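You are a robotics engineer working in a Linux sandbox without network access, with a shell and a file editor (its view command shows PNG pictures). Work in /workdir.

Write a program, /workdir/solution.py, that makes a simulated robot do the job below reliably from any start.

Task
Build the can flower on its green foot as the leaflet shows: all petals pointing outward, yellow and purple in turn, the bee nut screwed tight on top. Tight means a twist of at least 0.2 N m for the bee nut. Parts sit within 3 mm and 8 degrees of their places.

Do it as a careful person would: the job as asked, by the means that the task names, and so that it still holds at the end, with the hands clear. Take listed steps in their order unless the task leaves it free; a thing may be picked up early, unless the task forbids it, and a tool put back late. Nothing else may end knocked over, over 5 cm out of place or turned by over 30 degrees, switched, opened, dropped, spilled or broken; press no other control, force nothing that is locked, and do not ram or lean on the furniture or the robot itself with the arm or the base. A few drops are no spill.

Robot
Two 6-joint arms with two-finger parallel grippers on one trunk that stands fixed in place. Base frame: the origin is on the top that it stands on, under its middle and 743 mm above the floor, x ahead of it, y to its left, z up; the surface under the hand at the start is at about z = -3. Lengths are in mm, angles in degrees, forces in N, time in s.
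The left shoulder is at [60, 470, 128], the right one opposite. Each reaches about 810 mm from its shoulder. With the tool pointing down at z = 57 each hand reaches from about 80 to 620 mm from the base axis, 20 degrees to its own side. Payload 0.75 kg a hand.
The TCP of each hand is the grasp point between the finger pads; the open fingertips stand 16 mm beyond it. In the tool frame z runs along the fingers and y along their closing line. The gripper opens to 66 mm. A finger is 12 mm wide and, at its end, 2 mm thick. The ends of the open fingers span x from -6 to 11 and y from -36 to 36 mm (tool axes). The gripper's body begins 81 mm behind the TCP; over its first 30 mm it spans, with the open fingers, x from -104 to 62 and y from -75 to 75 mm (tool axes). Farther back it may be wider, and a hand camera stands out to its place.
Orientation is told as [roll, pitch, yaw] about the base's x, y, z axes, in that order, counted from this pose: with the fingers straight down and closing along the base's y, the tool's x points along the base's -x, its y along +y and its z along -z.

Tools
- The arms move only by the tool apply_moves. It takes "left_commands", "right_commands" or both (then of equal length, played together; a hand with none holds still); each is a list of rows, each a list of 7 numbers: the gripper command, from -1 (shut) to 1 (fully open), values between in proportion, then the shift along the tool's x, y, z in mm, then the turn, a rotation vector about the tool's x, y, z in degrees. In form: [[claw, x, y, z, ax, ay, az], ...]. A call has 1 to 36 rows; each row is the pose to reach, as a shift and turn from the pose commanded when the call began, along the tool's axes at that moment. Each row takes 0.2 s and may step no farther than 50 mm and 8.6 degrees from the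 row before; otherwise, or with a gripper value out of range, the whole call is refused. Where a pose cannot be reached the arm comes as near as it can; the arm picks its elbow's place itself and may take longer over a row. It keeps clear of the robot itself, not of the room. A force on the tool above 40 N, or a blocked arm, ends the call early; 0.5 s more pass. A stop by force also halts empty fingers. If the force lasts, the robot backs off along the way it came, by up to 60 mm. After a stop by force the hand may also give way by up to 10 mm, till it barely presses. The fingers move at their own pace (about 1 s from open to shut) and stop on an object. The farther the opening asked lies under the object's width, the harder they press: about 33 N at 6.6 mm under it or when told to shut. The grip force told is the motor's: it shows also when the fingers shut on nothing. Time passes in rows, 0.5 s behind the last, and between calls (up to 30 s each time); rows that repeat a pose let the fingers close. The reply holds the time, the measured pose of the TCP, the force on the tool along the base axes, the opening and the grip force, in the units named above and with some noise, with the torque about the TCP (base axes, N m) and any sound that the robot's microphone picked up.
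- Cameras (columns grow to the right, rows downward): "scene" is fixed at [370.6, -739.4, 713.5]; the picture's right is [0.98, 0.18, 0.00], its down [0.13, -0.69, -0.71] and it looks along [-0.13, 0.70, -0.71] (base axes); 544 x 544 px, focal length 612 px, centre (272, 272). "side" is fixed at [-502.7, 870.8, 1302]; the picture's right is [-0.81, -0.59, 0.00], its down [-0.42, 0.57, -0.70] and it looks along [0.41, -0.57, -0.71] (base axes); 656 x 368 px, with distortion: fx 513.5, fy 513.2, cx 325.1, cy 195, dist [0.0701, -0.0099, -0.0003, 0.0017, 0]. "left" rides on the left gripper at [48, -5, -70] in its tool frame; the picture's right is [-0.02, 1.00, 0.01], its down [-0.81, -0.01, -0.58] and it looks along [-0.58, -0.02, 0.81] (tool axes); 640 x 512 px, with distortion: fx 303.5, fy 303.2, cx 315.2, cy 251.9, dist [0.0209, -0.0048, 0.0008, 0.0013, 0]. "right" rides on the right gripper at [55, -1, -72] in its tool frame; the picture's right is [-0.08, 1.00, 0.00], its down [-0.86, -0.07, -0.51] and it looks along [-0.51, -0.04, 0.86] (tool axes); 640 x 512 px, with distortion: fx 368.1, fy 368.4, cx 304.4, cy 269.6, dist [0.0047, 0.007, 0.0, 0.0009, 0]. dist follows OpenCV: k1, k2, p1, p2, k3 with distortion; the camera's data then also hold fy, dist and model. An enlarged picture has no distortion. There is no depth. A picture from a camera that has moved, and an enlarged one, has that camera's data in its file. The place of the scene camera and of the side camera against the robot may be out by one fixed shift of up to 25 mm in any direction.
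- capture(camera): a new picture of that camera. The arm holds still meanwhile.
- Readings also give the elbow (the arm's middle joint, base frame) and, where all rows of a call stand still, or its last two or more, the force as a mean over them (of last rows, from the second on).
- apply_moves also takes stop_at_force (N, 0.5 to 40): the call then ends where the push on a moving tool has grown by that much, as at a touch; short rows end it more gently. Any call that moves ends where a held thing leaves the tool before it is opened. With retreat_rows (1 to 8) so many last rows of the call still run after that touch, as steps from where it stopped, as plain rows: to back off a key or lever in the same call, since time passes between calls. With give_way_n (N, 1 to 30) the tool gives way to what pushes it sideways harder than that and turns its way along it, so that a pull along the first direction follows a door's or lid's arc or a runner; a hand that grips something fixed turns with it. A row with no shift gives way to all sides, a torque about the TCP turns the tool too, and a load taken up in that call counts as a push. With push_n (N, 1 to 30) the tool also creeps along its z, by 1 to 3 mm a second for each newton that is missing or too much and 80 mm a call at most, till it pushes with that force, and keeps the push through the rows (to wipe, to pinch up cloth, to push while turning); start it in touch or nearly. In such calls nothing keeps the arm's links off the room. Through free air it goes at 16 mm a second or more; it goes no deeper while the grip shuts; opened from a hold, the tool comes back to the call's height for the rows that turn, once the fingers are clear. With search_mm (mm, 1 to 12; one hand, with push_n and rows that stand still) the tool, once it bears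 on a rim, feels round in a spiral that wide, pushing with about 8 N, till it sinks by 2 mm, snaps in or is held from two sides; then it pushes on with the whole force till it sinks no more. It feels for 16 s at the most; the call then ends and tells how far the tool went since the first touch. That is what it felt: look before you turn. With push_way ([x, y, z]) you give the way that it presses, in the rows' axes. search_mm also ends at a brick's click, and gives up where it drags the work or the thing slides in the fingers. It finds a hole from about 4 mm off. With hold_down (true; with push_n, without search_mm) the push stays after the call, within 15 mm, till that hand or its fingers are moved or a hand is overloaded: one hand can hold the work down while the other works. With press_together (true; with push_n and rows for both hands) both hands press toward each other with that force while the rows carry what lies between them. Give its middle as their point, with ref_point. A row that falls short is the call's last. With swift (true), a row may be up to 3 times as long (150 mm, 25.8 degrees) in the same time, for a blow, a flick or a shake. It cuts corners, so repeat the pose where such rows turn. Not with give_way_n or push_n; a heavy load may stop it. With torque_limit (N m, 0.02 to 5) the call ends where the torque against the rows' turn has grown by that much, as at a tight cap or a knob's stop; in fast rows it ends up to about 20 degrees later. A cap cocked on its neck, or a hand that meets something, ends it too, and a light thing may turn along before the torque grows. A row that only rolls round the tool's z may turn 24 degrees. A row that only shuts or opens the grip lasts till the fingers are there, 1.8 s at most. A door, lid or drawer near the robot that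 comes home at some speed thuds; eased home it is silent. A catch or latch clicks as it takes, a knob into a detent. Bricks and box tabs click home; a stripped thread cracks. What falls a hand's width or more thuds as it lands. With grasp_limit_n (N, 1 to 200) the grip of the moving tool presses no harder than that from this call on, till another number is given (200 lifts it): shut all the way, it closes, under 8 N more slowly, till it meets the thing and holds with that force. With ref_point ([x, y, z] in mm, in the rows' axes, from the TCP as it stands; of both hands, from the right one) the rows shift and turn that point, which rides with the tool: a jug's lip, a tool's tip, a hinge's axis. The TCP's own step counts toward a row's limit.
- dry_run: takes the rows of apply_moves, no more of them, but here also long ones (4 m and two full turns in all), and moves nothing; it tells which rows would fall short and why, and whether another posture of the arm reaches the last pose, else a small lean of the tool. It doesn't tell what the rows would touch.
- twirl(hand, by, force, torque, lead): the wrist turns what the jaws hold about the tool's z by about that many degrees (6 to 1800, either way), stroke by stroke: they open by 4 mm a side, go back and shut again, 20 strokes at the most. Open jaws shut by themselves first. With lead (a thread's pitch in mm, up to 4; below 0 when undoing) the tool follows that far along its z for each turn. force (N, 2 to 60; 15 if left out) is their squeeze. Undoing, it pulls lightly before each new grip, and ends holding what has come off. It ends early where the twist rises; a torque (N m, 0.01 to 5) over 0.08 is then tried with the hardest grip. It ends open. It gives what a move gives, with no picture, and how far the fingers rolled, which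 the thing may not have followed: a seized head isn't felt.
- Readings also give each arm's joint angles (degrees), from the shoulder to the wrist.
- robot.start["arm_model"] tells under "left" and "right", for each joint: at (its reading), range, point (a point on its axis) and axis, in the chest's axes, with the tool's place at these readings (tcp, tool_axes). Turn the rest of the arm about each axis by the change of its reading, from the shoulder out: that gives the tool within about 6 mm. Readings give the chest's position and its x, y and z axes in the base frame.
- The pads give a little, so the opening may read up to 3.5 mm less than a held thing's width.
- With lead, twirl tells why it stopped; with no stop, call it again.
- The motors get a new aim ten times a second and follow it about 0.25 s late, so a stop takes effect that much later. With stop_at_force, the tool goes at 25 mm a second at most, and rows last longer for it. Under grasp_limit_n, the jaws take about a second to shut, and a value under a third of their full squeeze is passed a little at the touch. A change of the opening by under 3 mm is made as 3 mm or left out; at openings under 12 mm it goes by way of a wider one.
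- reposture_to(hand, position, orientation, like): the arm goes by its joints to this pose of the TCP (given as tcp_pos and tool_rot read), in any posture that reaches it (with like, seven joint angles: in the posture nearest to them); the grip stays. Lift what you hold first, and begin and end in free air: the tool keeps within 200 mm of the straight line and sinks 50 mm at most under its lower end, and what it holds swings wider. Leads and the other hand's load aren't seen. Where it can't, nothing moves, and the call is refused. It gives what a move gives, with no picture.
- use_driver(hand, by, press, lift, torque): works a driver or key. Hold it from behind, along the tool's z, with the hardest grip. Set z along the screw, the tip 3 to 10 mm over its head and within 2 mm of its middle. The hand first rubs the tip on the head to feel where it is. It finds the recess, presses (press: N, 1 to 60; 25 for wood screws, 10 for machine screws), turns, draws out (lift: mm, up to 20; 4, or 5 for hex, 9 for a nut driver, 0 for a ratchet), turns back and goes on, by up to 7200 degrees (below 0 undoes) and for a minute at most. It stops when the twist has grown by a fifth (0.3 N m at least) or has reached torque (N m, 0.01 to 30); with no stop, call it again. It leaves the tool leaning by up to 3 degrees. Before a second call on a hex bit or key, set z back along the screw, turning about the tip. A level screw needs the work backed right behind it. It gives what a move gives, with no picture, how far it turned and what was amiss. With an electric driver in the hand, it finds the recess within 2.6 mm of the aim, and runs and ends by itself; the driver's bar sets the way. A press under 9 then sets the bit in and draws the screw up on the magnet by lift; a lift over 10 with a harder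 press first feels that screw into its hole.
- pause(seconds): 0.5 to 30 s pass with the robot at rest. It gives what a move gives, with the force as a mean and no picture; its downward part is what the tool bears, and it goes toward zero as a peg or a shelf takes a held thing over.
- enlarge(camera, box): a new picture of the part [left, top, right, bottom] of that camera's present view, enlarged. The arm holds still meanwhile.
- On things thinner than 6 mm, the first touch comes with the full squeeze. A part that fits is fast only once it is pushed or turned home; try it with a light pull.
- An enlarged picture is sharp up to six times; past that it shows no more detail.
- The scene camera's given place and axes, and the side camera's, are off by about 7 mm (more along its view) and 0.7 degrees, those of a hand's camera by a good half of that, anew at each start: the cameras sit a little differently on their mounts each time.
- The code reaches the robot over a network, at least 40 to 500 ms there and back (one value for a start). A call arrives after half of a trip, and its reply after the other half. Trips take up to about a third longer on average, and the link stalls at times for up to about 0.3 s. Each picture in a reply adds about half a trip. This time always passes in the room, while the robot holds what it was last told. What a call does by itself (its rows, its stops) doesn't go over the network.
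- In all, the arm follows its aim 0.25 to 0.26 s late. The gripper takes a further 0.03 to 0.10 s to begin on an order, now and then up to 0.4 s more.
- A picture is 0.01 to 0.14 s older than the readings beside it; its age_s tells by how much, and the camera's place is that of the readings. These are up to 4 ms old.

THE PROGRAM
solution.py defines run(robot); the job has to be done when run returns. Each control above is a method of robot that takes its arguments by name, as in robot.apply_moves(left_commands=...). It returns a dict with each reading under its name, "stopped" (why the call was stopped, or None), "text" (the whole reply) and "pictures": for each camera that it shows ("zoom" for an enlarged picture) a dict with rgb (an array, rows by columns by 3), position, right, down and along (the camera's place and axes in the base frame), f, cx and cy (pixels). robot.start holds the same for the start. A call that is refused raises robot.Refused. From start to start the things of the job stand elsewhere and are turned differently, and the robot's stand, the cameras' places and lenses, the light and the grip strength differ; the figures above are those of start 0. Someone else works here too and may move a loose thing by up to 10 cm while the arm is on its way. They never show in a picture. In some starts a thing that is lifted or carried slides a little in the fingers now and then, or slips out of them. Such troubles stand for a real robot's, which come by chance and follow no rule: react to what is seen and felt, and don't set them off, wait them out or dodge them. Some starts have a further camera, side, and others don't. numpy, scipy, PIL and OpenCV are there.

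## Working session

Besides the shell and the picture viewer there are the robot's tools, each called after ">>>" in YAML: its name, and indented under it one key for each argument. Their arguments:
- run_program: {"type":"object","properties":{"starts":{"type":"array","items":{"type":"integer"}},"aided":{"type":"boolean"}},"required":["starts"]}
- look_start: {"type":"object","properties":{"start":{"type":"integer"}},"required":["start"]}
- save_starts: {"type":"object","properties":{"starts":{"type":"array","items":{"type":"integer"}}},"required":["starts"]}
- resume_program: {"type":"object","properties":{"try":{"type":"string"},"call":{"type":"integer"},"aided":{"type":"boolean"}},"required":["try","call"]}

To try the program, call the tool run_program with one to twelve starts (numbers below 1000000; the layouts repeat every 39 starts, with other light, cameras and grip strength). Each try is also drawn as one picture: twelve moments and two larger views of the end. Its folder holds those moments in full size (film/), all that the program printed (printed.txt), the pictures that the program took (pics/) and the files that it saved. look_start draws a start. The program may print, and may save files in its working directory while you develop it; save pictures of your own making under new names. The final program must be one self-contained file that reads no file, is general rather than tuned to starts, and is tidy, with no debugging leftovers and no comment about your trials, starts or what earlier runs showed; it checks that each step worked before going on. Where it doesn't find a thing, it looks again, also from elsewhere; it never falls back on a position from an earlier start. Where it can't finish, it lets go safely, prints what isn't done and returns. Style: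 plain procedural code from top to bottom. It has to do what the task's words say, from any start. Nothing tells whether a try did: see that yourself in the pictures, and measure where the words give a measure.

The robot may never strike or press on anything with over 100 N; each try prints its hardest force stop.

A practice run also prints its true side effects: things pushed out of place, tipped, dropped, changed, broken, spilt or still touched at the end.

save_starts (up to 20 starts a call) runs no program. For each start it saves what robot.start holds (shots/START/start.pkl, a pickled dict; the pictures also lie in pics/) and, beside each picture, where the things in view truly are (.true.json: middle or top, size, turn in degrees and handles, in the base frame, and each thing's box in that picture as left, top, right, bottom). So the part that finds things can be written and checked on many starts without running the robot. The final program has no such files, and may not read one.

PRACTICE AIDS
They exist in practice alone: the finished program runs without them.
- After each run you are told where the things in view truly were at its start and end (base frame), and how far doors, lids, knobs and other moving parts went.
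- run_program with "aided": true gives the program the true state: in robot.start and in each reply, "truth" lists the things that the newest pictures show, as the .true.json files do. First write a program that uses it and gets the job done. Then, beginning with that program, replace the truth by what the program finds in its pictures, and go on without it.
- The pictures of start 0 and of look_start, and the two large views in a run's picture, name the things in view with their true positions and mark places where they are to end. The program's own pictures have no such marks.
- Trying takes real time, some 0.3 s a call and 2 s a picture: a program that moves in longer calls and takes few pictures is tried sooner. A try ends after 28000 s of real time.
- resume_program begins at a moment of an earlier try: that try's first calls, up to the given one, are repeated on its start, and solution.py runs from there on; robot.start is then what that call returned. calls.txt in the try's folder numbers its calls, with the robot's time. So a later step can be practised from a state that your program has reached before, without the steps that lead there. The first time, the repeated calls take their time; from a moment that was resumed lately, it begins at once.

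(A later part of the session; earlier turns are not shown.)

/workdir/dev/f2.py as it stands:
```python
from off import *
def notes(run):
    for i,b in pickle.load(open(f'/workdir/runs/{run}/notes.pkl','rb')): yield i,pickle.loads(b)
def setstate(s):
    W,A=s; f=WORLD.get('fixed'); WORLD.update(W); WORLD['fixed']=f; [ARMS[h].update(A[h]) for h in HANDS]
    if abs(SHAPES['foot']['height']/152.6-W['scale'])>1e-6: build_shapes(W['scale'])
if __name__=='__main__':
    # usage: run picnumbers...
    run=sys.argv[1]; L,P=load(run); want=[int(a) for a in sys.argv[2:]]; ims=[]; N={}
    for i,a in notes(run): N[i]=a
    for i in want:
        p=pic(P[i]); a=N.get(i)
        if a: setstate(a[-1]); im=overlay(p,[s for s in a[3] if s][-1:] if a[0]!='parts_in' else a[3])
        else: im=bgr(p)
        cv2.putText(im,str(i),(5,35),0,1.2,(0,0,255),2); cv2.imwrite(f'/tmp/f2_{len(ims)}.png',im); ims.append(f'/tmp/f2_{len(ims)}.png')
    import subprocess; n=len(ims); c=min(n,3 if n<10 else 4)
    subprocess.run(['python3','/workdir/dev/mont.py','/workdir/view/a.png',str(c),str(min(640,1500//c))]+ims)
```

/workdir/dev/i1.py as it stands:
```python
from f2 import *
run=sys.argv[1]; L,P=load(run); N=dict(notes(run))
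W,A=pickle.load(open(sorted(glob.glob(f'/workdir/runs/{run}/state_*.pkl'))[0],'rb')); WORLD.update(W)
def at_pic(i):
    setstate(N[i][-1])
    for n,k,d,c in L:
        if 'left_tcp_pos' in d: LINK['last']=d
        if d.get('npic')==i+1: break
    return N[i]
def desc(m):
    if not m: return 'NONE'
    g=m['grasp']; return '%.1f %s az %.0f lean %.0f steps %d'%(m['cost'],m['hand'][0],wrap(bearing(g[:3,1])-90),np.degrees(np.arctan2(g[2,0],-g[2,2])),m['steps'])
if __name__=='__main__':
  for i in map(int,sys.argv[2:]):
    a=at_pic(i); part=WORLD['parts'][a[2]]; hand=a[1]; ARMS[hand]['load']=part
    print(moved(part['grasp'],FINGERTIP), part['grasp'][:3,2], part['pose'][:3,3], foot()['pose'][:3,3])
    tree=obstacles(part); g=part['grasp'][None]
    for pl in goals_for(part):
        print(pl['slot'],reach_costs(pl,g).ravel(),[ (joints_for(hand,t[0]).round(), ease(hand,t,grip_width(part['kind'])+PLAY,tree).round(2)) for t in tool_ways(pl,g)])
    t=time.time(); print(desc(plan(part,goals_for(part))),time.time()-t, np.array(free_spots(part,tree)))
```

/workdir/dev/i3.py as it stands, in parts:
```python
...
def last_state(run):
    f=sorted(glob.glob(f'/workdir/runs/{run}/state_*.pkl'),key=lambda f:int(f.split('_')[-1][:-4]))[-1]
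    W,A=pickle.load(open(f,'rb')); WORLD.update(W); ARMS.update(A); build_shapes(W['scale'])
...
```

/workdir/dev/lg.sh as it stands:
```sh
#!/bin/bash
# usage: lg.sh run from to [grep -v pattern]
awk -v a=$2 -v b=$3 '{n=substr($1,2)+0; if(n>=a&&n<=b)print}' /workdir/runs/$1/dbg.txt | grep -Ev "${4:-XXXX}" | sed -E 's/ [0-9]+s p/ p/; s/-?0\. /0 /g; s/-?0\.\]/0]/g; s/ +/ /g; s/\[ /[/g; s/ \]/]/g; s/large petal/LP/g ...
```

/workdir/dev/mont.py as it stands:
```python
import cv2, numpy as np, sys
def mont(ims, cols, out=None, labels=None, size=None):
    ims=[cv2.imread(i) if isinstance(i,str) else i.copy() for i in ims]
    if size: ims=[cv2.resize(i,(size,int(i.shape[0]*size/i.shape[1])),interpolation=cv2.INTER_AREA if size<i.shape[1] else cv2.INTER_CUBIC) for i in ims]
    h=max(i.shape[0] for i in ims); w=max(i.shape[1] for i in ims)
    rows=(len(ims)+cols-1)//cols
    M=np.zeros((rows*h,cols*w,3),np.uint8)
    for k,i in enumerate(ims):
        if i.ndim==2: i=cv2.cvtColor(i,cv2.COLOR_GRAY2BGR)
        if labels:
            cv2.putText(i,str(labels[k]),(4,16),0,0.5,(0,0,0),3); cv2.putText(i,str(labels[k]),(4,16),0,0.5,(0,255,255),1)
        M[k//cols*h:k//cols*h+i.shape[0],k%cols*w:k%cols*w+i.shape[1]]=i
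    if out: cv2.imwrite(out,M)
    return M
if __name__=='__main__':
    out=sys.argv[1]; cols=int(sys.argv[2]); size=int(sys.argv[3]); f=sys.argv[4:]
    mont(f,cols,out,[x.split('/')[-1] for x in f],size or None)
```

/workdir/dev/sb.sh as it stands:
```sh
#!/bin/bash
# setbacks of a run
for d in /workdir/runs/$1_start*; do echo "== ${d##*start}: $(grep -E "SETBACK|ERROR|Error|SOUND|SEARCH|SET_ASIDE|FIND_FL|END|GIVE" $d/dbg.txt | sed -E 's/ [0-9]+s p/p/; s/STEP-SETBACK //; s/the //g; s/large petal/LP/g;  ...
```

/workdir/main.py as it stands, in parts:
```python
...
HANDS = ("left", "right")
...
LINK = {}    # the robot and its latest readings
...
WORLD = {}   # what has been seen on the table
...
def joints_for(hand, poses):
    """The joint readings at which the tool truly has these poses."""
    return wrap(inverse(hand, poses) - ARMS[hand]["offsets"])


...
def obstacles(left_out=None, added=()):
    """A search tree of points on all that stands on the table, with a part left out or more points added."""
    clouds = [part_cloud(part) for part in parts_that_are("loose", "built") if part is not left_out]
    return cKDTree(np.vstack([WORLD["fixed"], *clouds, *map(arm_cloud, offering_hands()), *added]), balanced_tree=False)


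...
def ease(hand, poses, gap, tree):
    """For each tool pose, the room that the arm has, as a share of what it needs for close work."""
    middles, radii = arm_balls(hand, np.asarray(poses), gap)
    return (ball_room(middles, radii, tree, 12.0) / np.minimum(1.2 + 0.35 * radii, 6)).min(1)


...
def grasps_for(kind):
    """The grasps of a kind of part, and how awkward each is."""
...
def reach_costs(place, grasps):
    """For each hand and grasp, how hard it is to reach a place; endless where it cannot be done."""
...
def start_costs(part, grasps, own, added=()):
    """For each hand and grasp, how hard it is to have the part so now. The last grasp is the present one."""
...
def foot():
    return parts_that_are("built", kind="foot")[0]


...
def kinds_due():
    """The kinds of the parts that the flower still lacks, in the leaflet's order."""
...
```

>>> run_program:
  starts: [15,21,22,23,26,27,28,38]

```text
start 15: the program ran to its end; ended at 1296 s after 1020 calls; force stops 0; side effects: none; picture: runs/041_start15/film.png
truly, at the start (base frame, mm): flower foot middle [363.0, -35.0, 69.0], turned 144.0 degrees; long stem bead middle [97.0, 280.0, 7.0], turned -124.0 degrees; pair of leaves middle [470.0, -29.0, 2.0], turned -79.0 degrees; long stem bead middle [403.0, -149.0, 7.0], turned 167.0 degrees; large slotted disc middle [314.0, -163.0, 7.0], turned -74.0 degrees; spacer bead middle [159.0, 213.0, 3.0], turned 158.0 degrees; small slotted disc middle [204.0, 131.0, 7.0], turned -103.0 degrees; domed bead middle [266.0, -62.0, 2.0], turned -28.0 degrees; large petal middle [213.0, -234.0, -1.0], turned -100.0 degrees; large petal middle [415.0, -287.0, 10.0], turned -37.0 degrees; large petal middle [198.0, -84.0, -1.0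], turned 88.0 degrees; large petal middle [28.0, -166.0, -1.0], turned -132.0 degrees; large petal middle [239.0, -322.0, -1.0], turned 21.0 degrees; large petal middle [370.0, -295.0, 6.0], turned -10.0 degrees; small petal middle [443.0, 350.0, 7.0], turned -6.0 degrees; small petal middle [297.0, 134.0, 7.0], turned 135.0 degrees
truly, at the end (base frame, mm): flower foot middle [359.0, -49.0, 69.0], turned 146.0 degrees; long stem bead middle [359.0, -49.0, 56.0], turned 59.0 degrees; pair of leaves middle [359.0, -49.0, 40.0], turned -176.0 degrees; long stem bead middle [359.0, -50.0, 24.0], turned 67.0 degrees; large slotted disc middle [360.0, -50.0, 77.0], turned -116.0 degrees; spacer bead middle [359.0, -50.0, 94.0], turned -52.0 degrees; small slotted disc middle [359.0, -50.0, 111.0], turned -86.0 degrees; domed bead middle [359.0, -49.0, 127.0], turned -38.0 degrees; large petal middle [385.0, 3.0, 80.0], turned 65.0 degrees; large petal middle [327.0, -1.0, 80.0], turned 123.0 degrees; large petal middle [301.0, -54.0, 80.0], turned -176.0 degrees; large petal middle [419.0, -46.0, 80.0], turned 4.0 degrees; large petal middle [393.0, -98.0, 80.0], turned -56.0 degrees; large petal middle [334.0, -103.0, 80.0], turned -115.0 degrees; small petal middle [397.0, -24.0, 112.0], turned 35.0 degrees; small petal middle [319.0, -29.0, 112.0], turned 153.0 degrees
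Not done: bee, tightening the nut.
{'calls': 1020, 'pics': 456} 1832 185

start 21: the program ran to its end; ended at 1215 s after 952 calls; force stops 0; side effects: none; picture: runs/041_start21/film.png
truly, at the start (base frame, mm): flower foot middle [283.0, 115.0, 69.0], turned 13.0 degrees; long stem bead middle [374.0, 420.0, 7.0], turned -45.0 degrees; pair of leaves middle [404.0, 95.0, 3.0], turned -83.0 degrees; long stem bead middle [234.0, -111.0, 7.0], turned 151.0 degrees; large slotted disc middle [181.0, -63.0, 7.0], turned -173.0 degrees; spacer bead middle [463.0, 345.0, 4.0], turned -52.0 degrees; small slotted disc middle [412.0, 200.0, 7.0], turned 127.0 degrees; domed bead middle [350.0, -21.0, 3.0], turned -137.0 degrees; large petal middle [91.0, -225.0, -1.0], turned -81.0 degrees; large petal middle [392.0, -211.0, 16.0], turned -80.0 degrees; large petal middle [192.0, -256.0, -1.0], turned 129.0 degrees; large petal middle [394.0, -94.0, -1.0], turned -71.0 degrees; large petal middle [352.0, -219.0, 16.0], turned -80.0 degrees; large petal middle [545.0, -199.0, -1.0], turned 75.0 degrees; small petal middle [373.0, 389.0, 8.0], turned 52.0 degrees; small petal middle [209.0, 375.0, 7.0], turned 113.0 degrees
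truly, at the end (base frame, mm): flower foot middle [285.0, 115.0, 69.0], turned -15.0 degrees; long stem bead middle [284.0, 114.0, 57.0], turned -134.0 degrees; pair of leaves middle [285.0, 115.0, 40.0], turned 152.0 degrees; long stem bead middle [284.0, 114.0, 24.0], turned 68.0 degrees; large slotted disc middle [285.0, 114.0, 77.0], turned 154.0 degrees; spacer bead middle [285.0, 115.0, 94.0], turned -84.0 degrees; small slotted disc middle [285.0, 114.0, 111.0], turned 121.0 degrees; domed bead middle [285.0, 114.0, 127.0], turned -160.0 degrees; large petal middle [281.0, 173.0, 80.0], turned 93.0 degrees; large petal middle [288.0, 56.0, 80.0], turned -86.0 degrees; large petal middle [236.0, 82.0, 80.0], turned -146.0 degrees; large petal middle [232.0, 141.0, 80.0], turned 153.0 degrees; large petal middle [338.0, 88.0, 80.0], turned -26.0 degrees; large petal middle [334.0, 147.0, 80.0], turned 34.0 degrees; small petal middle [308.0, 76.0, 112.0], turned -59.0 degrees; small petal middle [329.0, 115.0, 112.0], turned 1.0 degrees
The flower is built; the wrist read 0.6 N m at the nut.
{'calls': 952, 'pics': 345} 1968 145

start 22: the program ran to its end; ended at 1350 s after 1007 calls; force stops 0; side effects: none; picture: runs/041_start22/film.png
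truly, at the start (base frame, mm): flower foot middle [348.0, 81.0, 72.0], turned 180.0 degrees; long stem bead middle [177.0, 193.0, 9.0], turned 70.0 degrees; pair of leaves middle [431.0, 27.0, 4.0], turned -102.0 degrees; long stem bead middle [222.0, 236.0, 9.0], turned -11.0 degrees; large slotted disc middle [403.0, 206.0, 9.0], turned -129.0 degrees; spacer bead middle [320.0, 349.0, 5.0], turned -154.0 degrees; small slotted disc middle [350.0, -85.0, 9.0], turned -140.0 degrees; domed bead middle [454.0, -87.0, 4.0], turned -46.0 degrees; large petal middle [249.0, 11.0, 0.0], turned 81.0 degrees; large petal middle [340.0, -288.0, 12.0], turned -52.0 degrees; large petal middle [141.0, 26.0, 0.0], turned 90.0 degrees; large petal middle [139.0, -241.0, 0.0], turned -149.0 degrees; large petal middle [228.0, -287.0, 8.0], turned -164.0 degrees; large petal middle [133.0, -118.0, 0.0], turned -153.0 degrees; small petal middle [80.0, 167.0, 9.0], turned -32.0 degrees; small petal middle [529.0, 355.0, 9.0], turned -8.0 degrees
truly, at the end (base frame, mm): flower foot middle [351.0, 81.0, 72.0], turned 174.0 degrees; long stem bead middle [351.0, 81.0, 59.0], turned 10.0 degrees; pair of leaves middle [351.0, 81.0, 43.0], turned 173.0 degrees; long stem bead middle [351.0, 81.0, 26.0], turned -18.0 degrees; large slotted disc middle [351.0, 81.0, 80.0], turned 169.0 degrees; spacer bead middle [351.0, 81.0, 98.0], turned -166.0 degrees; small slotted disc middle [351.0, 81.0, 115.0], turned -100.0 degrees; domed bead middle [351.0, 81.0, 131.0], turned 80.0 degrees; large petal middle [312.0, 36.0, 83.0], turned -131.0 degrees; large petal middle [391.0, 127.0, 83.0], turned 49.0 degrees; large petal middle [410.0, 70.0, 83.0], turned -11.0 degrees; large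 petal middle [371.0, 24.0, 83.0], turned -71.0 degrees; large petal middle [332.0, 138.0, 83.0], turned 109.0 degrees; large petal middle [293.0, 93.0, 83.0], turned 169.0 degrees; small petal middle [309.0, 65.0, 116.0], turned -159.0 degrees; small petal middle [316.0, 110.0, 116.0], turned 140.0 degrees
The flower is built; the wrist read 0.43 N m at the nut.
{'calls': 1007, 'pics': 359} 2238 156

start 23: the program ran to its end; ended at 1281 s after 1382 calls; force stops 0; side effects: none; picture: runs/041_start23/film.png
truly, at the start (base frame, mm): flower foot middle [272.0, 11.0, 74.0], turned -34.0 degrees; long stem bead middle [151.0, -138.0, 10.0], turned 79.0 degrees; pair of leaves middle [436.0, -164.0, 5.0], turned -65.0 degrees; long stem bead middle [485.0, -161.0, 10.0], turned 126.0 degrees; large slotted disc middle [307.0, -235.0, 10.0], turned -79.0 degrees; spacer bead middle [451.0, 9.0, 6.0], turned -23.0 degrees; small slotted disc middle [461.0, 283.0, 10.0], turned -33.0 degrees; domed bead middle [358.0, -428.0, 5.0], turned 47.0 degrees; large petal middle [411.0, -267.0, 1.0], turned -160.0 degrees; large petal middle [78.0, -291.0, 1.0], turned 149.0 degrees; large petal middle [134.0, -212.0, 1.0], turned -101.0 degrees; large petal middle [514.0, -411.0, 1.0], turned -90.0 degrees; large petal middle [193.0, -356.0, 9.0], turned 147.0 degrees; large petal middle [427.0, -369.0, 19.0], turned -99.0 degrees; small petal middle [370.0, -106.0, 10.0], turned 103.0 degrees; small petal middle [189.0, 180.0, 10.0], turned 115.0 degrees
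truly, at the end (base frame, mm): flower foot middle [272.0, 11.0, 74.0], turned -34.0 degrees; long stem bead middle [272.0, 10.0, 27.0], turned -30.0 degrees; pair of leaves middle [272.0, 11.0, 44.0], turned -179.0 degrees; long stem bead middle [273.0, 11.0, 60.0], turned 148.0 degrees; large slotted disc middle [272.0, 10.0, 82.0], turned 60.0 degrees; spacer bead middle [451.0, 9.0, 6.0], turned -23.0 degrees; small slotted disc middle [461.0, 283.0, 10.0], turned -33.0 degrees; domed bead middle [358.0, -428.0, 5.0], turned 47.0 degrees; large petal middle [411.0, -267.0, 1.0], turned -160.0 degrees; large petal middle [78.0, -291.0, 1.0], turned 149.0 degrees; large petal middle [302.0, 63.0, 84.0], turned 61.0 degrees; large petal middle [514.0, -411.0, 1.0], turned -90.0 degrees; large petal middle [193.0, -356.0, 9.0], turned 147.0 degrees; large petal middle [427.0, -369.0, 19.0], turned -99.0 degrees; small petal middle [370.0, -106.0, 10.0], turned 103.0 degrees; small petal middle [189.0, 180.0, 10.0], turned 115.0 degrees
RuntimeError('too many pictures')
{'calls': 1382, 'pics': 1047} 1922 344

start 26: the program ran to its end; ended at 1697 s after 1259 calls; force stops 0; side effects: none; picture: runs/041_start26/film.png
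truly, at the start (base frame, mm): flower foot middle [314.0, 30.0, 72.0], turned 47.0 degrees; long stem bead middle [450.0, 173.0, 9.0], turned -168.0 degrees; pair of leaves middle [450.0, 35.0, 4.0], turned -88.0 degrees; long stem bead middle [402.0, 88.0, 9.0], turned -142.0 degrees; large slotted disc middle [359.0, -102.0, 9.0], turned 20.0 degrees; spacer bead middle [118.0, -8.0, 5.0], turned 40.0 degrees; small slotted disc middle [266.0, 174.0, 9.0], turned -66.0 degrees; domed bead middle [295.0, -278.0, 4.0], turned 87.0 degrees; large petal middle [147.0, -254.0, 0.0], turned -169.0 degrees; large petal middle [172.0, -49.0, 0.0], turned 106.0 degrees; large petal middle [252.0, -182.0, 0.0], turned 77.0 degrees; large petal middle [536.0, -333.0, 0.0], turned -40.0 degrees; large petal middle [120.0, -156.0, 0.0], turned -109.0 degrees; large petal middle [446.0, -253.0, 7.0], turned 174.0 degrees; small petal middle [267.0, 335.0, 8.0], turned -153.0 degrees; small petal middle [378.0, 193.0, 8.0], turned 90.0 degrees
truly, at the end (base frame, mm): flower foot middle [315.0, 30.0, 72.0], turned 45.0 degrees; long stem bead middle [315.0, 30.0, 59.0], turned -165.0 degrees; pair of leaves middle [315.0, 30.0, 42.0], turned -178.0 degrees; long stem bead middle [315.0, 30.0, 26.0], turned -109.0 degrees; large slotted disc middle [315.0, 30.0, 80.0], turned -179.0 degrees; spacer bead middle [315.0, 30.0, 98.0], turned 46.0 degrees; small slotted disc middle [315.0, 30.0, 115.0], turned 90.0 degrees; domed bead middle [316.0, 30.0, 131.0], turned -155.0 degrees; large petal middle [346.0, -22.0, 83.0], turned -59.0 degrees; large petal middle [284.0, 82.0, 83.0], turned 120.0 degrees; large petal middle [345.0, 82.0, 83.0], turned 60.0 degrees; large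 petal middle [286.0, -23.0, 83.0], turned -118.0 degrees; large petal middle [255.0, 30.0, 83.0], turned -180.0 degrees; large petal middle [375.0, 31.0, 83.0], turned 2.0 degrees; small petal middle [355.0, 53.0, 116.0], turned 30.0 degrees; small petal middle [355.0, 7.0, 116.0], turned -31.0 degrees
The flower is built; the wrist read 0.46 N m at the nut.
{'calls': 1259, 'pics': 592} 2750 177

start 27: the program ran to its end; ended at 1686 s after 1025 calls; force stops 0; side effects: none; picture: runs/041_start27/film.png
truly, at the start (base frame, mm): flower foot middle [335.0, -16.0, 69.0], turned -154.0 degrees; long stem bead middle [207.0, 118.0, 8.0], turned 179.0 degrees; pair of leaves middle [422.0, 6.0, 3.0], turned 100.0 degrees; long stem bead middle [79.0, -184.0, 8.0], turned 55.0 degrees; large slotted disc middle [88.0, -110.0, 8.0], turned -149.0 degrees; spacer bead middle [459.0, -172.0, 4.0], turned 44.0 degrees; small slotted disc middle [421.0, 189.0, 8.0], turned 93.0 degrees; domed bead middle [334.0, 143.0, 3.0], turned -38.0 degrees; large petal middle [331.0, -334.0, -1.0], turned -69.0 degrees; large petal middle [428.0, -284.0, -1.0], turned -174.0 degrees; large petal middle [186.0, 17.0, -1.0], turned -147.0 degrees; large petal middle [299.0, -132.0, 11.0], turned 116.0 degrees; large petal middle [208.0, -127.0, -1.0], turned -120.0 degrees; large petal middle [344.0, -101.0, 7.0], turned 15.0 degrees; small petal middle [338.0, 208.0, 7.0], turned 95.0 degrees; small petal middle [155.0, 256.0, 7.0], turned 162.0 degrees
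truly, at the end (base frame, mm): flower foot middle [336.0, -17.0, 69.0], turned 178.0 degrees; long stem bead middle [336.0, -16.0, 24.0], turned -108.0 degrees; pair of leaves middle [336.0, -16.0, 40.0], turned 60.0 degrees; long stem bead middle [335.0, -17.0, 56.0], turned -112.0 degrees; large slotted disc middle [335.0, -17.0, 77.0], turned 0.0 degrees; spacer bead middle [336.0, -17.0, 94.0], turned -16.0 degrees; small slotted disc middle [336.0, -17.0, 110.0], turned 89.0 degrees; domed bead middle [336.0, -17.0, 126.0], turned -26.0 degrees; large petal middle [364.0, 34.0, 80.0], turned 61.0 degrees; large petal middle [307.0, 33.0, 80.0], turned 120.0 degrees; large petal middle [277.0, -17.0, 80.0], turned -180.0 degrees; large petal middle [394.0, -16.0, 80.0], turned 1.0 degrees; large petal middle [365.0, -67.0, 80.0], turned -60.0 degrees; large petal middle [307.0, -68.0, 80.0], turned -120.0 degrees; small petal middle [375.0, 4.0, 111.0], turned 28.0 degrees; small petal middle [373.0, -40.0, 111.0], turned -31.0 degrees
The flower is built; the wrist read 0.44 N m at the nut.
{'calls': 1025, 'pics': 359} 2710 157

start 28: the program ran to its end; ended at 1170 s after 998 calls; force stops 0; side effects: none; picture: runs/041_start28/film.png
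truly, at the start (base frame, mm): flower foot middle [340.0, 56.0, 68.0], turned -96.0 degrees; long stem bead middle [432.0, 51.0, 4.0], turned 111.0 degrees; pair of leaves middle [381.0, -76.0, -1.0], turned -80.0 degrees; long stem bead middle [307.0, 149.0, 4.0], turned -136.0 degrees; large slotted disc middle [188.0, -117.0, 4.0], turned 24.0 degrees; spacer bead middle [248.0, 369.0, 0.0], turned -162.0 degrees; small slotted disc middle [454.0, 167.0, 4.0], turned 118.0 degrees; domed bead middle [306.0, -48.0, -1.0], turned 91.0 degrees; large petal middle [441.0, -35.0, -5.0], turned -98.0 degrees; large petal middle [315.0, -112.0, -5.0], turned -132.0 degrees; large petal middle [390.0, -317.0, -5.0], turned -78.0 degrees; large petal middle [572.0, -223.0, -5.0], turned -84.0 degrees; large petal middle [309.0, -229.0, 3.0], turned 151.0 degrees; large petal middle [475.0, -257.0, 3.0], turned -9.0 degrees; small petal middle [165.0, 267.0, 4.0], turned 172.0 degrees; small petal middle [240.0, 55.0, 4.0], turned 44.0 degrees
truly, at the end (base frame, mm): flower foot middle [353.0, 62.0, 68.0], turned -115.0 degrees; long stem bead middle [353.0, 62.0, 22.0], turned 93.0 degrees; pair of leaves middle [353.0, 63.0, 38.0], turned -169.0 degrees; long stem bead middle [353.0, 62.0, 55.0], turned 151.0 degrees; large slotted disc middle [353.0, 62.0, 76.0], turned 9.0 degrees; spacer bead middle [353.0, 62.0, 94.0], turned 179.0 degrees; small slotted disc middle [353.0, 62.0, 111.0], turned 97.0 degrees; domed bead middle [353.0, 62.0, 128.0], turned 70.0 degrees; large petal middle [293.0, 53.0, 79.0], turned -172.0 degrees; large petal middle [413.0, 72.0, 79.0], turned 9.0 degrees; large petal middle [375.0, 119.0, 79.0], turned 69.0 degrees; large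 petal middle [331.0, 6.0, 79.0], turned -111.0 degrees; large petal middle [391.0, 15.0, 79.0], turned -51.0 degrees; large petal middle [315.0, 110.0, 79.0], turned 129.0 degrees; small petal middle [390.0, 90.0, 112.0], turned 37.0 degrees; small petal middle [348.0, 108.0, 112.0], turned 97.0 degrees
The flower is built; the wrist read 0.62 N m at the nut.
{'calls': 998, 'pics': 400} 1978 148

start 38: the program ran to its end; ended at 1610 s after 938 calls; force stops 0; side effects: none; picture: runs/041_start38/film.png
truly, at the start (base frame, mm): flower foot middle [343.0, 281.0, 65.0], turned -94.0 degrees; long stem bead middle [130.0, 248.0, 4.0], turned -104.0 degrees; pair of leaves middle [224.0, 310.0, -1.0], turned -102.0 degrees; long stem bead middle [286.0, 438.0, 4.0], turned 155.0 degrees; large slotted disc middle [337.0, 157.0, 4.0], turned -100.0 degrees; spacer bead middle [423.0, 606.0, 0.0], turned 132.0 degrees; small slotted disc middle [435.0, 412.0, 4.0], turned -93.0 degrees; domed bead middle [440.0, 337.0, -1.0], turned 138.0 degrees; large petal middle [488.0, -110.0, -4.0], turned -85.0 degrees; large petal middle [295.0, -66.0, -4.0], turned -154.0 degrees; large petal middle [159.0, 52.0, -4.0], turned 152.0 degrees; large petal middle [444.0, 157.0, -4.0], turned -108.0 degrees; large petal middle [434.0, 35.0, -4.0], turned -140.0 degrees; large petal middle [570.0, -13.0, -4.0], turned -22.0 degrees; small petal middle [245.0, 478.0, 4.0], turned -96.0 degrees; small petal middle [481.0, 647.0, 4.0], turned 102.0 degrees
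truly, at the end (base frame, mm): flower foot middle [343.0, 281.0, 65.0], turned -97.0 degrees; long stem bead middle [343.0, 281.0, 53.0], turned -110.0 degrees; pair of leaves middle [343.0, 280.0, 37.0], turned 177.0 degrees; long stem bead middle [343.0, 281.0, 21.0], turned 141.0 degrees; large slotted disc middle [343.0, 281.0, 73.0], turned -120.0 degrees; spacer bead middle [343.0, 281.0, 90.0], turned 124.0 degrees; small slotted disc middle [343.0, 281.0, 107.0], turned -91.0 degrees; domed bead middle [343.0, 281.0, 123.0], turned 135.0 degrees; large petal middle [372.0, 230.0, 76.0], turned -60.0 degrees; large petal middle [401.0, 281.0, 76.0], turned 0.0 degrees; large petal middle [372.0, 331.0, 76.0], turned 60.0 degrees; large petal middle [314.0, 331.0, 76.0], turned 120.0 degrees; large petal middle [285.0, 281.0, 76.0], turned -180.0 degrees; large petal middle [314.0, 230.0, 76.0], turned -120.0 degrees; small petal middle [305.0, 304.0, 108.0], turned 149.0 degrees; small petal middle [343.0, 236.0, 108.0], turned -91.0 degrees
The flower is built; the wrist read 0.47 N m at the nut.
{'calls': 938, 'pics': 357} 2480 160
```

```bash
cd /workdir; dev/sb.sh 041
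```

```text
== 15: [234p171] SET_ASIDE right [355p197] LP did not go in [401p207] no free way [518p238] no free way [518p238] no free way [518p238] no free way [518p238] no free way [525p239] SET_ASIDE right [588p257] arm does not settle [723p293] SP did not go in [761p303] SP did not go in [883p336] SOUND heard: thud [883p336] stopped in row 8 (left hand): held thing left tool; commande [885p336] bee has slipped [908p353] SEARCH bee True calls 23 [908p353] no way to get a bee [908p353] no way to get a bee [908p353] no way to get a bee [908p353] no way to get a bee [908p353] bee is not where it was [918p362] SEARCH bee True calls 10 [918p362] bee is not where it was [931p374] SEARCH bee True calls 13 [931p374] bee is not where it was [944p386] SEARCH bee True calls 13 [944p386] bee is not where it was 
== 21: [936p337] flower has been moved [952p344] END [] 0 [0.6] 
== 22: [222p161] SET_ASIDE left [242p164] SET_ASIDE left [387p195] LP cannot be handed over there [473p220] LP is not where it was [482p227] SEARCH LP True calls 9 [758p299] SP did not go in [768p302] SP did not go in [778p305] SP did not go in [855p328] dome did not go in [861p331] dome has slid in fingers [872p334] dome did not go in [1007p358] END [] 0 [0.43] 
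== 23: [198p156] bead did not go in [218p163] LP is not where it was [234p166] SET_ASIDE right [253p169] SET_ASIDE left [787p575] SEARCH LP False calls 456 [826p586] LP is not seen in its place [1352p1039] SEARCH LP False calls 526     if COUNT['pics'] > 900: raise RuntimeError('too many pictures') RuntimeError: too many pictures [1382p1046] END ['LP'] 15 [0.0] 
== 26: [291p206] bead did not go in [413p232] flower has been moved [415p233] flower has been moved [489p251] way is out of reach [709p309] SP did not go in [745p319] SP did not go in [827p344] no way to get a dome [827p344] no way to get a dome [827p344] no way to get a dome [827p344] no way to get a dome [827p344] dome is not where it was [1044p529] SEARCH dome True calls 217 [1050p532] dome is not where it was [1083p560] SEARCH dome True calls 33 [1107p565] dome did not go in [1136p571] no free way [1136p571] no free way [1259p591] END [] 0 [0.46] 
== 27: [231p169] SET_ASIDE right [247p172] SET_ASIDE right [347p192] no free way [347p192] no free way [439p215] LP did not go in [476p225] LP did not go in [761p302] SP did not go in [770p305] SP did not go in [807p314] SP has slid in fingers [823p317] SP did not go in [1009p351] flower has been moved [1025p358] END [] 0 [0.44] 
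== 28: [238p185] SET_ASIDE left [257p188] SET_ASIDE left [810p357] SEARCH dome True calls 35 [973p387] FIND_FLOWER left False calls 9 [973p387] flower is not seen [982p392] FIND_FLOWER left True calls 3 [982p392] flower has been moved [998p399] END [] 0 [0.62] 
== 38: [237p181] SET_ASIDE left [411p217] arm does not settle [938p356] END [] 0 [0.47] 
```

```bash
cd /workdir; dev/lg.sh 041_start15 866 945 'settle|dip' | head -60; cd dev; export OMP_NUM_THREADS=1; cat v.py | head -30
```

```text
[867 p333] push [0 0.5 0.2] [1.6, 2.7, 6.2]
[871 p334] look_at dome T [0.82/0.87] [0 0.3 0.1] [0 0 0]
[871 p334] MOVE bee brass loose [546. 321. -3.] tilt 0 7.0 l az 75 lean -0 steps 2 
[874 p335] look_at bee T [0.76/1.00] [0.2 -0.3 1.8] [-0.1 -0.1 0]
[882 p336] in_hand T [0.83/0.72, 0.83/0.72] gap 23.5 [-0.4 -0.2 0.1] [0.5 -0.7 0]
[882 p336] MOVE bee brass held [546. 321. -1.] tilt 0 7.0 l az 75 lean 0 steps 2 
[883 p336] STOPPED apply_moves stopped in row 8 (left hand): the held thing left the tool; the commanded pose is now the measured one
[883 p336] SOUND heard: thud
[883 p336] STEP-SETBACK stopped in row 8 (left hand): the held thing left the tool; the commanded pose is now the measured one
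[885 p336] NOTE_SLIP left the bee has slipped out of the fingers calls 2
[885 p336] STEP-SETBACK the bee has slipped out of the fingers
[905 p350] parts_in [452. 93. 5.] 37 [(bee, brass, 0.70)] 0.3
[908 p353] SEARCH bee T calls 23
[908 p353] STEP-SETBACK there is no way to get a bee to its place
[908 p353] STEP-SETBACK there is no way to get a bee to its place
[908 p353] STEP-SETBACK there is no way to get a bee to its place
[908 p353] STEP-SETBACK there is no way to get a bee to its place
[908 p353] STEP-SETBACK the bee is not where it was
[912 p356] parts_in [450 95. 5.] 23 [(bee, brass, 0.79)] 0.3
[918 p362] SEARCH bee T calls 10
[918 p362] STEP-SETBACK the bee is not where it was
[923 p366] parts_in [451. 95. 5.] 23 [(bee, brass, 0.88)] 0.1
[931 p374] SEARCH bee T calls 13
[931 p374] STEP-SETBACK the bee is not where it was
[936 p378] parts_in [449. 94. 5.] 23 [(bee, brass, 0.91)] 0.1
[944 p386] SEARCH bee T calls 13
[944 p386] STEP-SETBACK the bee is not where it was
from f2 import *
import subprocess
ims=[]
for arg in sys.argv[1:]:
    if 'start' in arg:
        run=arg; L,P=load(run); N=dict(notes(run)); continue
    i=int(arg); p=pic(P[i]); a=N.get(i)
    if a: setstate(a[-1]); im=overlay(p,sorted([s for s in a[3] if s],key=lambda s:s['score'])[-1:] if a[0]!='parts_in' else a[3])
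    else: im=bgr(p)
    f=f'/tmp/{run.split("start")[1]}_{i}.png'; cv2.imwrite(f,im); ims.append(f)
n=len(ims); c=min(n,3 if n<7 else 4)
subprocess.run(['python3','/workdir/dev/mont.py','/workdir/view/a.png',str(c),str(min(640,1400//c))]+ims)
```

View /workdir/runs/041_start15/film.png

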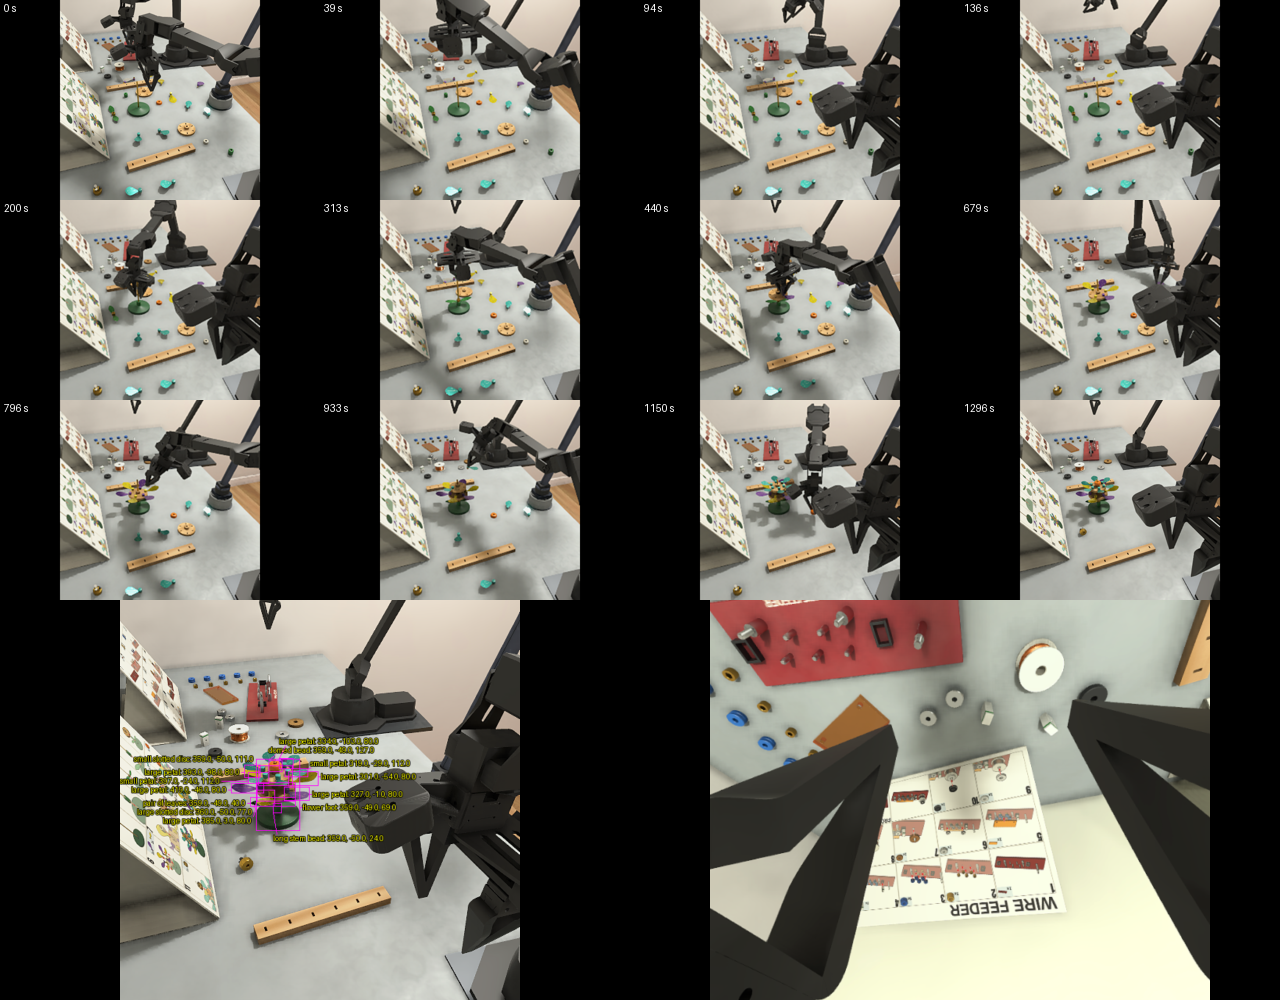

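```bash
cd /workdir/dev; export OMP_NUM_THREADS=1; python3 v.py 041_start15 350 366 378; cat i4.py; python3 i4.py 041_start15
```

```text
from i3 import *
last_state(run); kind=kinds_due()[0]
for n,k,d,c in L:
    if 'left_tcp_pos' in d: LINK['last']=d
for p in parts_that_are('loose',kind=kind):
    t=time.time(); m=plan(p,goals_for(p)); print(p['pose'][:3,3].round(),p['pose'][:3,2].round(2),desc(m), m and by_blade(m['grasp']), m and m['place']['pose'][:3,2:4].T.round(2), time.time()-t)
```

View /workdir/view/a.png

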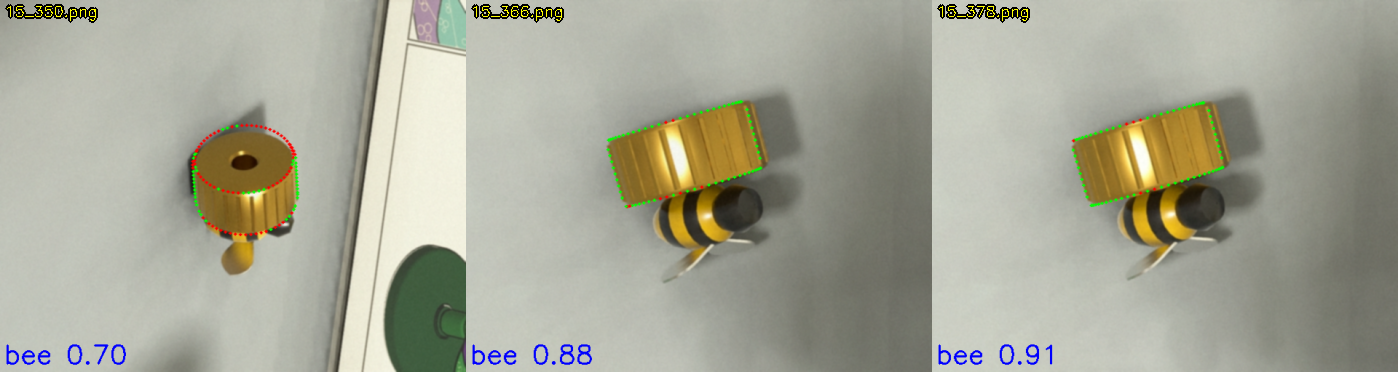

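```bash
cd /workdir/dev; export OMP_NUM_THREADS=1; cat i3.py; cat > m5.py <<'E'
from i3 import *
last_state(run); kind=kinds_due()[0]
for n,k,d,c in L:
    if 'left_tcp_pos' in d: LINK['last']=d
p=[q for q in WORLD['parts'] if q['kind']==kind and q['state']!='built'][0]; p['state']='loose'
print(p['pose'].round(2), foot()['pose'][:3,3])
g,o=grasps_for(kind); place=dict(pose=p['pose'],rises=(0.3,16.),cost=0.)
c=reach_costs(place,g); print(np.isfinite(c).sum(1))
s=start_costs(p,g,o); print(np.isfinite(s).sum(1))
T=p['pose']@g
for i in np.argsort(T[:,2,2])[:8]:
    print(T[i,:3,2],[ (joints_for(h,T[i]).round(),ease(h,T[i][None],34,obstacles(p)).round(1)) for h in HANDS])
E
python3 m5.py 041_start15
```

```text
from i1 import *
def last_state(run):
    f=sorted(glob.glob(f'/workdir/runs/{run}/state_*.pkl'),key=lambda f:int(f.split('_')[-1][:-4]))[-1]
    W,A=pickle.load(open(f,'rb')); WORLD.update(W); ARMS.update(A); build_shapes(W['scale'])
def drawmap(f):
    im=np.full((800,1300,3),255,np.uint8)
    def px(P): return np.c_[700-P[:,1],720-P[:,0]].astype(int)
    F=WORLD['fixed']; F=F[np.argsort(F[:,2])]
    for u,z in zip(px(F),F[:,2]): cv2.circle(im,tuple(u),2,(int(max(0,200-3*z)),)*2+(int(min(255,max(z,200-3*z))),),-1)
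    for p in parts_that_are('loose','built'):
        for u in px(part_cloud(p)): cv2.circle(im,tuple(u),1,(200,100,0),-1)
    cv2.imwrite(f,im)
if __name__=='__main__':
    last_state(run); kind=kinds_due()[0]; G,own=grasps_for(kind); drawmap('/tmp/map%s.png'%run.split('start')[1])
    for p in parts_that_are('loose',kind=kind):
        pl=dict(pose=p['pose'],rises=(max(.3-lowest_point(p),0),16.),cost=0.); c=reach_costs(pl,G)
        print(p['pose'][:3,3],p['pose'][:3,2],lowest_point(p),np.isfinite(c).sum(1),start_costs(p,G,own).min())
        tree=obstacles(p); R=[]
        for h,i in zip(*np.where(np.isfinite(c))):
            t=tool_ways(pl,G[i:i+1])[0]; m,r=arm_balls(HANDS[h],t,grip_width(kind)+PLAY); e=ball_room(m,r,tree,12.)[0]/np.minimum(1.2+.35*r,6)
            R.append((e.min(),desc(dict(cost=own[i],hand=HANDS[h],grasp=G[i],steps=0)),m[0,e.argmin()].round(),r[e.argmin()].round(1)))
        for r in sorted(R,key=lambda r:-r[0])[:3]: print('   ',round(r[0],2),*r[1:])
[[  0.93  -0.12   0.36 444.2 ]
 [  0.36  -0.03  -0.93 102.25]
 [  0.12   0.99   0.01   3.14]
 [  0.     0.     0.     1.  ]] [360.76 -48.95  -4.13]
[ 0 32]
[0 0]
[-0.12  0.57 -0.81] [(array([ 50.,  75.,  11., -18., 125., -23.]), array([-3.3])), (array([ 46.,  71.,  19.,  32.,  72., 108.]), array([-3.3]))]
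[-0.12  0.57 -0.81] [(array([ 50.,  74.,  11., -18., 125., 156.]), array([-2.5])), (array([ 47.,  74.,  12.,  31.,  75., -69.]), array([-2.5]))]
[-0.32  0.5  -0.81] [(array([ 47.,  75.,  11.,  -7., 129., -28.]), array([-3.])), (array([ 44.,  75.,  12.,  36.,  87., 117.]), array([-3.]))]
[-0.32  0.5  -0.81] [(array([ 46.,  74.,  11.,  -7., 130., 151.]), array([-3.])), (array([ 45.,  74.,  12.,  36.,  87., -63.]), array([-3.]))]
[ 0.07  0.65 -0.76] [(array([ 54.,  76.,  11., -30., 122., -18.]), array([-2.8])), (array([48., 54., 54., 35., 43., 91.]), array([-2.8]))]
[ 0.07  0.65 -0.76] [(array([ 54.,  75.,  11., -30., 122., 162.]), array([-3.1])), (array([ 48.,  54.,  53.,  34.,  43., -88.]), array([-3.1]))]
[-0.51  0.42 -0.75] [(array([ 43.,  76.,  11.,   4., 134., -32.]), array([-4.8])), (array([ 43.,  76.,  12.,  43.,  97., 124.]), array([-4.8]))]
[-0.51  0.42 -0.75] [(array([ 43.,  76.,  11.,   4., 134., 147.]), array([-3.1])), (array([ 43.,  76.,  12.,  43.,  97., -56.]), array([-3.1]))]
```

```bash
cd /workdir; head -1 runs/041_start23/dbg.txt | cut -c1-300; dev/lg.sh 041_start23 210 830 'settle|dip|push' | awk '!/parts_in/ || n++<14' | head -70; cd dev; export OMP_NUM_THREADS=1; python3 v.py 041_start23 161 162 163 584 585 586
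```

```text
[171 113s p151] [-0.21 -0.35 -0.05  1.2  -0.66  0.45  0.14  0.06 -0.19 -0.18 -0.34 -0.    0.29 -0.41 -0.01 -1.7   0.7   3.5  -0.    0.26  0.25 -0.43  0.06  0.03  1.19 97.34] [] [np.float64(0.875), np.float64(0.8541666666666666)] 218 38
[212 p160] look_at bead T [0.96/0.76] [1.4 -0.9 -0.4] [0 0 0]
[212 p160] MOVE LP yellow loose [290 -13. 8.] tilt 85 3.7 r az -90 lean -55 steps 1 
[214 p161] look_at LP False [None, None] [0 0 0] [0 0 0]
[216 p162] look_at LP False [None, None] [0 0 0] [0 0 0]
[218 p163] look_at LP False [None, None] [0 0 0] [0 0 0]
[218 p163] STEP-SETBACK the LP is not where it was
[218 p163] MOVE SP teal loose [254. -82. 10] tilt 1 4.0 r az 0 lean -0 steps 1 
[220 p164] look_at SP T [0.84/1.00] [0 -0.3 -1.4] [-0.2 0 -0.2]
[227 p165] in_hand T [0.89/0.47] gap 10.3 [-0.1 0.3 0.1] [0.1 0 0.4]
[229 p166] in_hand T [0.89/0.46] gap 10.3 [-0.2 0 0.2] [-0.1 -0.2 0]
[234 p166] SET_ASIDE right None calls 7
[234 p166] MOVE bee brass loose [349. 55. 1.] tilt 0 0.0 l az 60 lean -0 steps 1 
[237 p167] look_at bee T [0.76/1.00] [0.5 1.5 1.3] [0.1 0 0]
[246 p168] in_hand T [0.82/0.60, 0.79/0.63] gap 24.0 [-0.6 0.2 0.1] [-0.3 -1.4 0]
[248 p169] in_hand T [0.81/0.63, 0.81/0.63] gap 24.0 [0.2 -0.2 -0.3] [0.7 0 0]
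[253 p169] SET_ASIDE left None calls 7
[253 p169] MOVE leaves green loose [437. -167. 2.] tilt 0 0.0 r az 0 lean -0 steps 1 
[256 p170] look_at leaves T [0.83/1.00] [-0.4 -0.5 -0.5] [0.2 -0.2 -0.1]
[263 p171] in_hand T [0.80/0.77, 0.79/0.77] gap 14.3 [-0.1 0.2 -0.7] [0.7 -0.1 0]
[263 p171] MOVE leaves green held [436. -168. 1.] tilt 0 0.0 r az 0 lean 0 steps 1 
[265 p172] look_at foot T [0.89/0.82] [-0.1 0.3 0.1] [0 0 0]
[267 p173] tip 0.83/1.00 [0.1 -0.1 0]
[269 p174] in_hand T [0.79/0.76, 0.79/0.76] gap 14.3 [0 0 0] [-0.2 0 0]
[276 p175] look_at leaves T [0.84/0.80] [1.1 -0.1 -0.7] [0 0 0.1]
[276 p175] MOVE bead green loose [486. -164. 1.] tilt 0 0.1 r az 45 lean 8 steps 1 
[278 p176] look_at bead T [0.86/1.00] [-0.4 -0.7 0.6] [0 0.2 0]
[287 p177] in_hand T [0.85/0.72] gap 15.9 [0.1 0.3 -0.1] [0.4 0.3 0]
[287 p177] MOVE bead green held [485. -164. 2.] tilt 0 0.0 r az 45 lean 8 steps 1 
[289 p178] look_at foot T [0.92/0.76] [1. -0.3 -0.1] [0 0 0]
[291 p179] tip 1.00/1.00 [-0.8 0.2 0]
[293 p180] in_hand T [0.85/0.71] gap 15.9 [0 0 0] [0.1 0 0]
[301 p181] look_at bead T [0.95/0.78] [1.3 -0.6 -0.9] [0 0 0]
[301 p181] MOVE large disc wood loose [307. -237. 1.] tilt 0 0.0 r az 0 lean -0 steps 1 
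[303 p182] look_at large disc T [0.93/1.00] [-0.2 -0.1 -0.9] [0.1 0.1 0]
[312 p183] in_hand T [0.93/0.73] gap 18.1 [0.3 0.2 -0.2] [0.4 -0.6 -0.1]
[312 p183] MOVE large disc wood held [307. -237. 0] tilt 0 0.0 r az -0 lean 1 steps 1 
[314 p184] look_at foot T [0.76/0.43] [-0.3 0.1 -0.5] [0 0 0]
[316 p185] tip 1.00/1.00 [0 -0.2 0]
[318 p186] in_hand T [0.94/0.73] gap 18.1 [0 0 0] [0 0 0]
[331 p187] look_at large disc T [0.93/0.86] [0.8 -0.5 -0.6] [0 0.5 -0.2]
[337 p191] parts_in [364. 209. 9.] 27 [(SP, teal, 0.82)] 0.1
[347 p200] parts_in [156. -196. 9.] 27 [(LP, yellow, 0.88)] 0.0
[348 p201] parts_in [211. 173. 9.] 23 [(SP, teal, 0.89)] 0.0
[360 p210] parts_in [386. -86. 9.] 17 [(SP, teal, 0.80)] 0.1
[362 p212] parts_in [404. -39. 9.] 15 [(SP, teal, 0.86)] 0.1
[370 p219] parts_in [450 62. 9.] 39 [(SP, teal, 0.88)] 0.1
[373 p222] parts_in [168. 121. 9.] 14 [(bee, brass, 0.73)] 0.1
[383 p231] parts_in [402. -19. 9.] 29 [(SP, teal, 0.87)] 0.1
[385 p233] parts_in [392. -110 9.] 21 [(SP, teal, 0.77)] 0.1
[387 p235] parts_in [466. 22. 9.] 13 [(spacer, white, 0.87)] 0.0
[393 p240] parts_in [446. 92. 9.] 21 [(SP, teal, 0.93)] 0.1
[394 p241] parts_in [368. -25. 9.] 12 [(SP, teal, 0.86)] 0.0
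[416 p260] parts_in [355. -88. 9.] 26 [(SP, teal, 0.90)] 0.0
[418 p262] parts_in [336. 223. 9.] 11 [(SP, teal, 0.89)] 0.0
[787 p575] SEARCH LP False calls 456
[787 p575] MOVE LP yellow loose [140 -186. 10] tilt 23 0.2 r az -180 lean 8 steps 1 3
[789 p576] look_at LP False [None, None, None, None] [0 0 0] [0 0 0]
[791 p577] look_at LP T [0.94/1.00] [-0.8 -1. -1.9] [0.4 -0.9 0.1]
[803 p578] in_hand T [0.94/0.61] gap 10.0 [0.1 0.8 0.1] [-3.5 -0.6 0.9]
[803 p578] MOVE LP yellow held [139. -187. 9.] tilt 22 0.0 r az -179 lean 9 steps 1 3
[805 p579] look_at large disc T [0.96/0.92] [0 -0.3 0.2] [0 -0.1 -0.1]
[807 p580] in_hand T [0.96/0.61] gap 10.0 [-0.1 0 0] [0 -0.1 0.1]
[808 p581] past 0.92/0.32 [-0.3 -0.1 -0.2]
[816 p582] in_hand T [0.97/0.61] gap 10.0 [0 0 0] [0.3 -0.1 0.1]
[820 p583] look_at LP False [None, None] [0 0 0] [0 0 0]
[822 p584] look_at LP False [None, None] [0 0 0] [0 0 0]
[824 p585] look_at LP False [None, None] [0 0 0] [0 0 0]
[826 p586] look_at large disc T [0.87/0.89] [0.7 1.1 -0.1] [0.1 -0.1 -0.7]
[826 p586] CONFIRM the LP is not seen in its place
[826 p586] STEP-SETBACK the LP is not seen in its place
```

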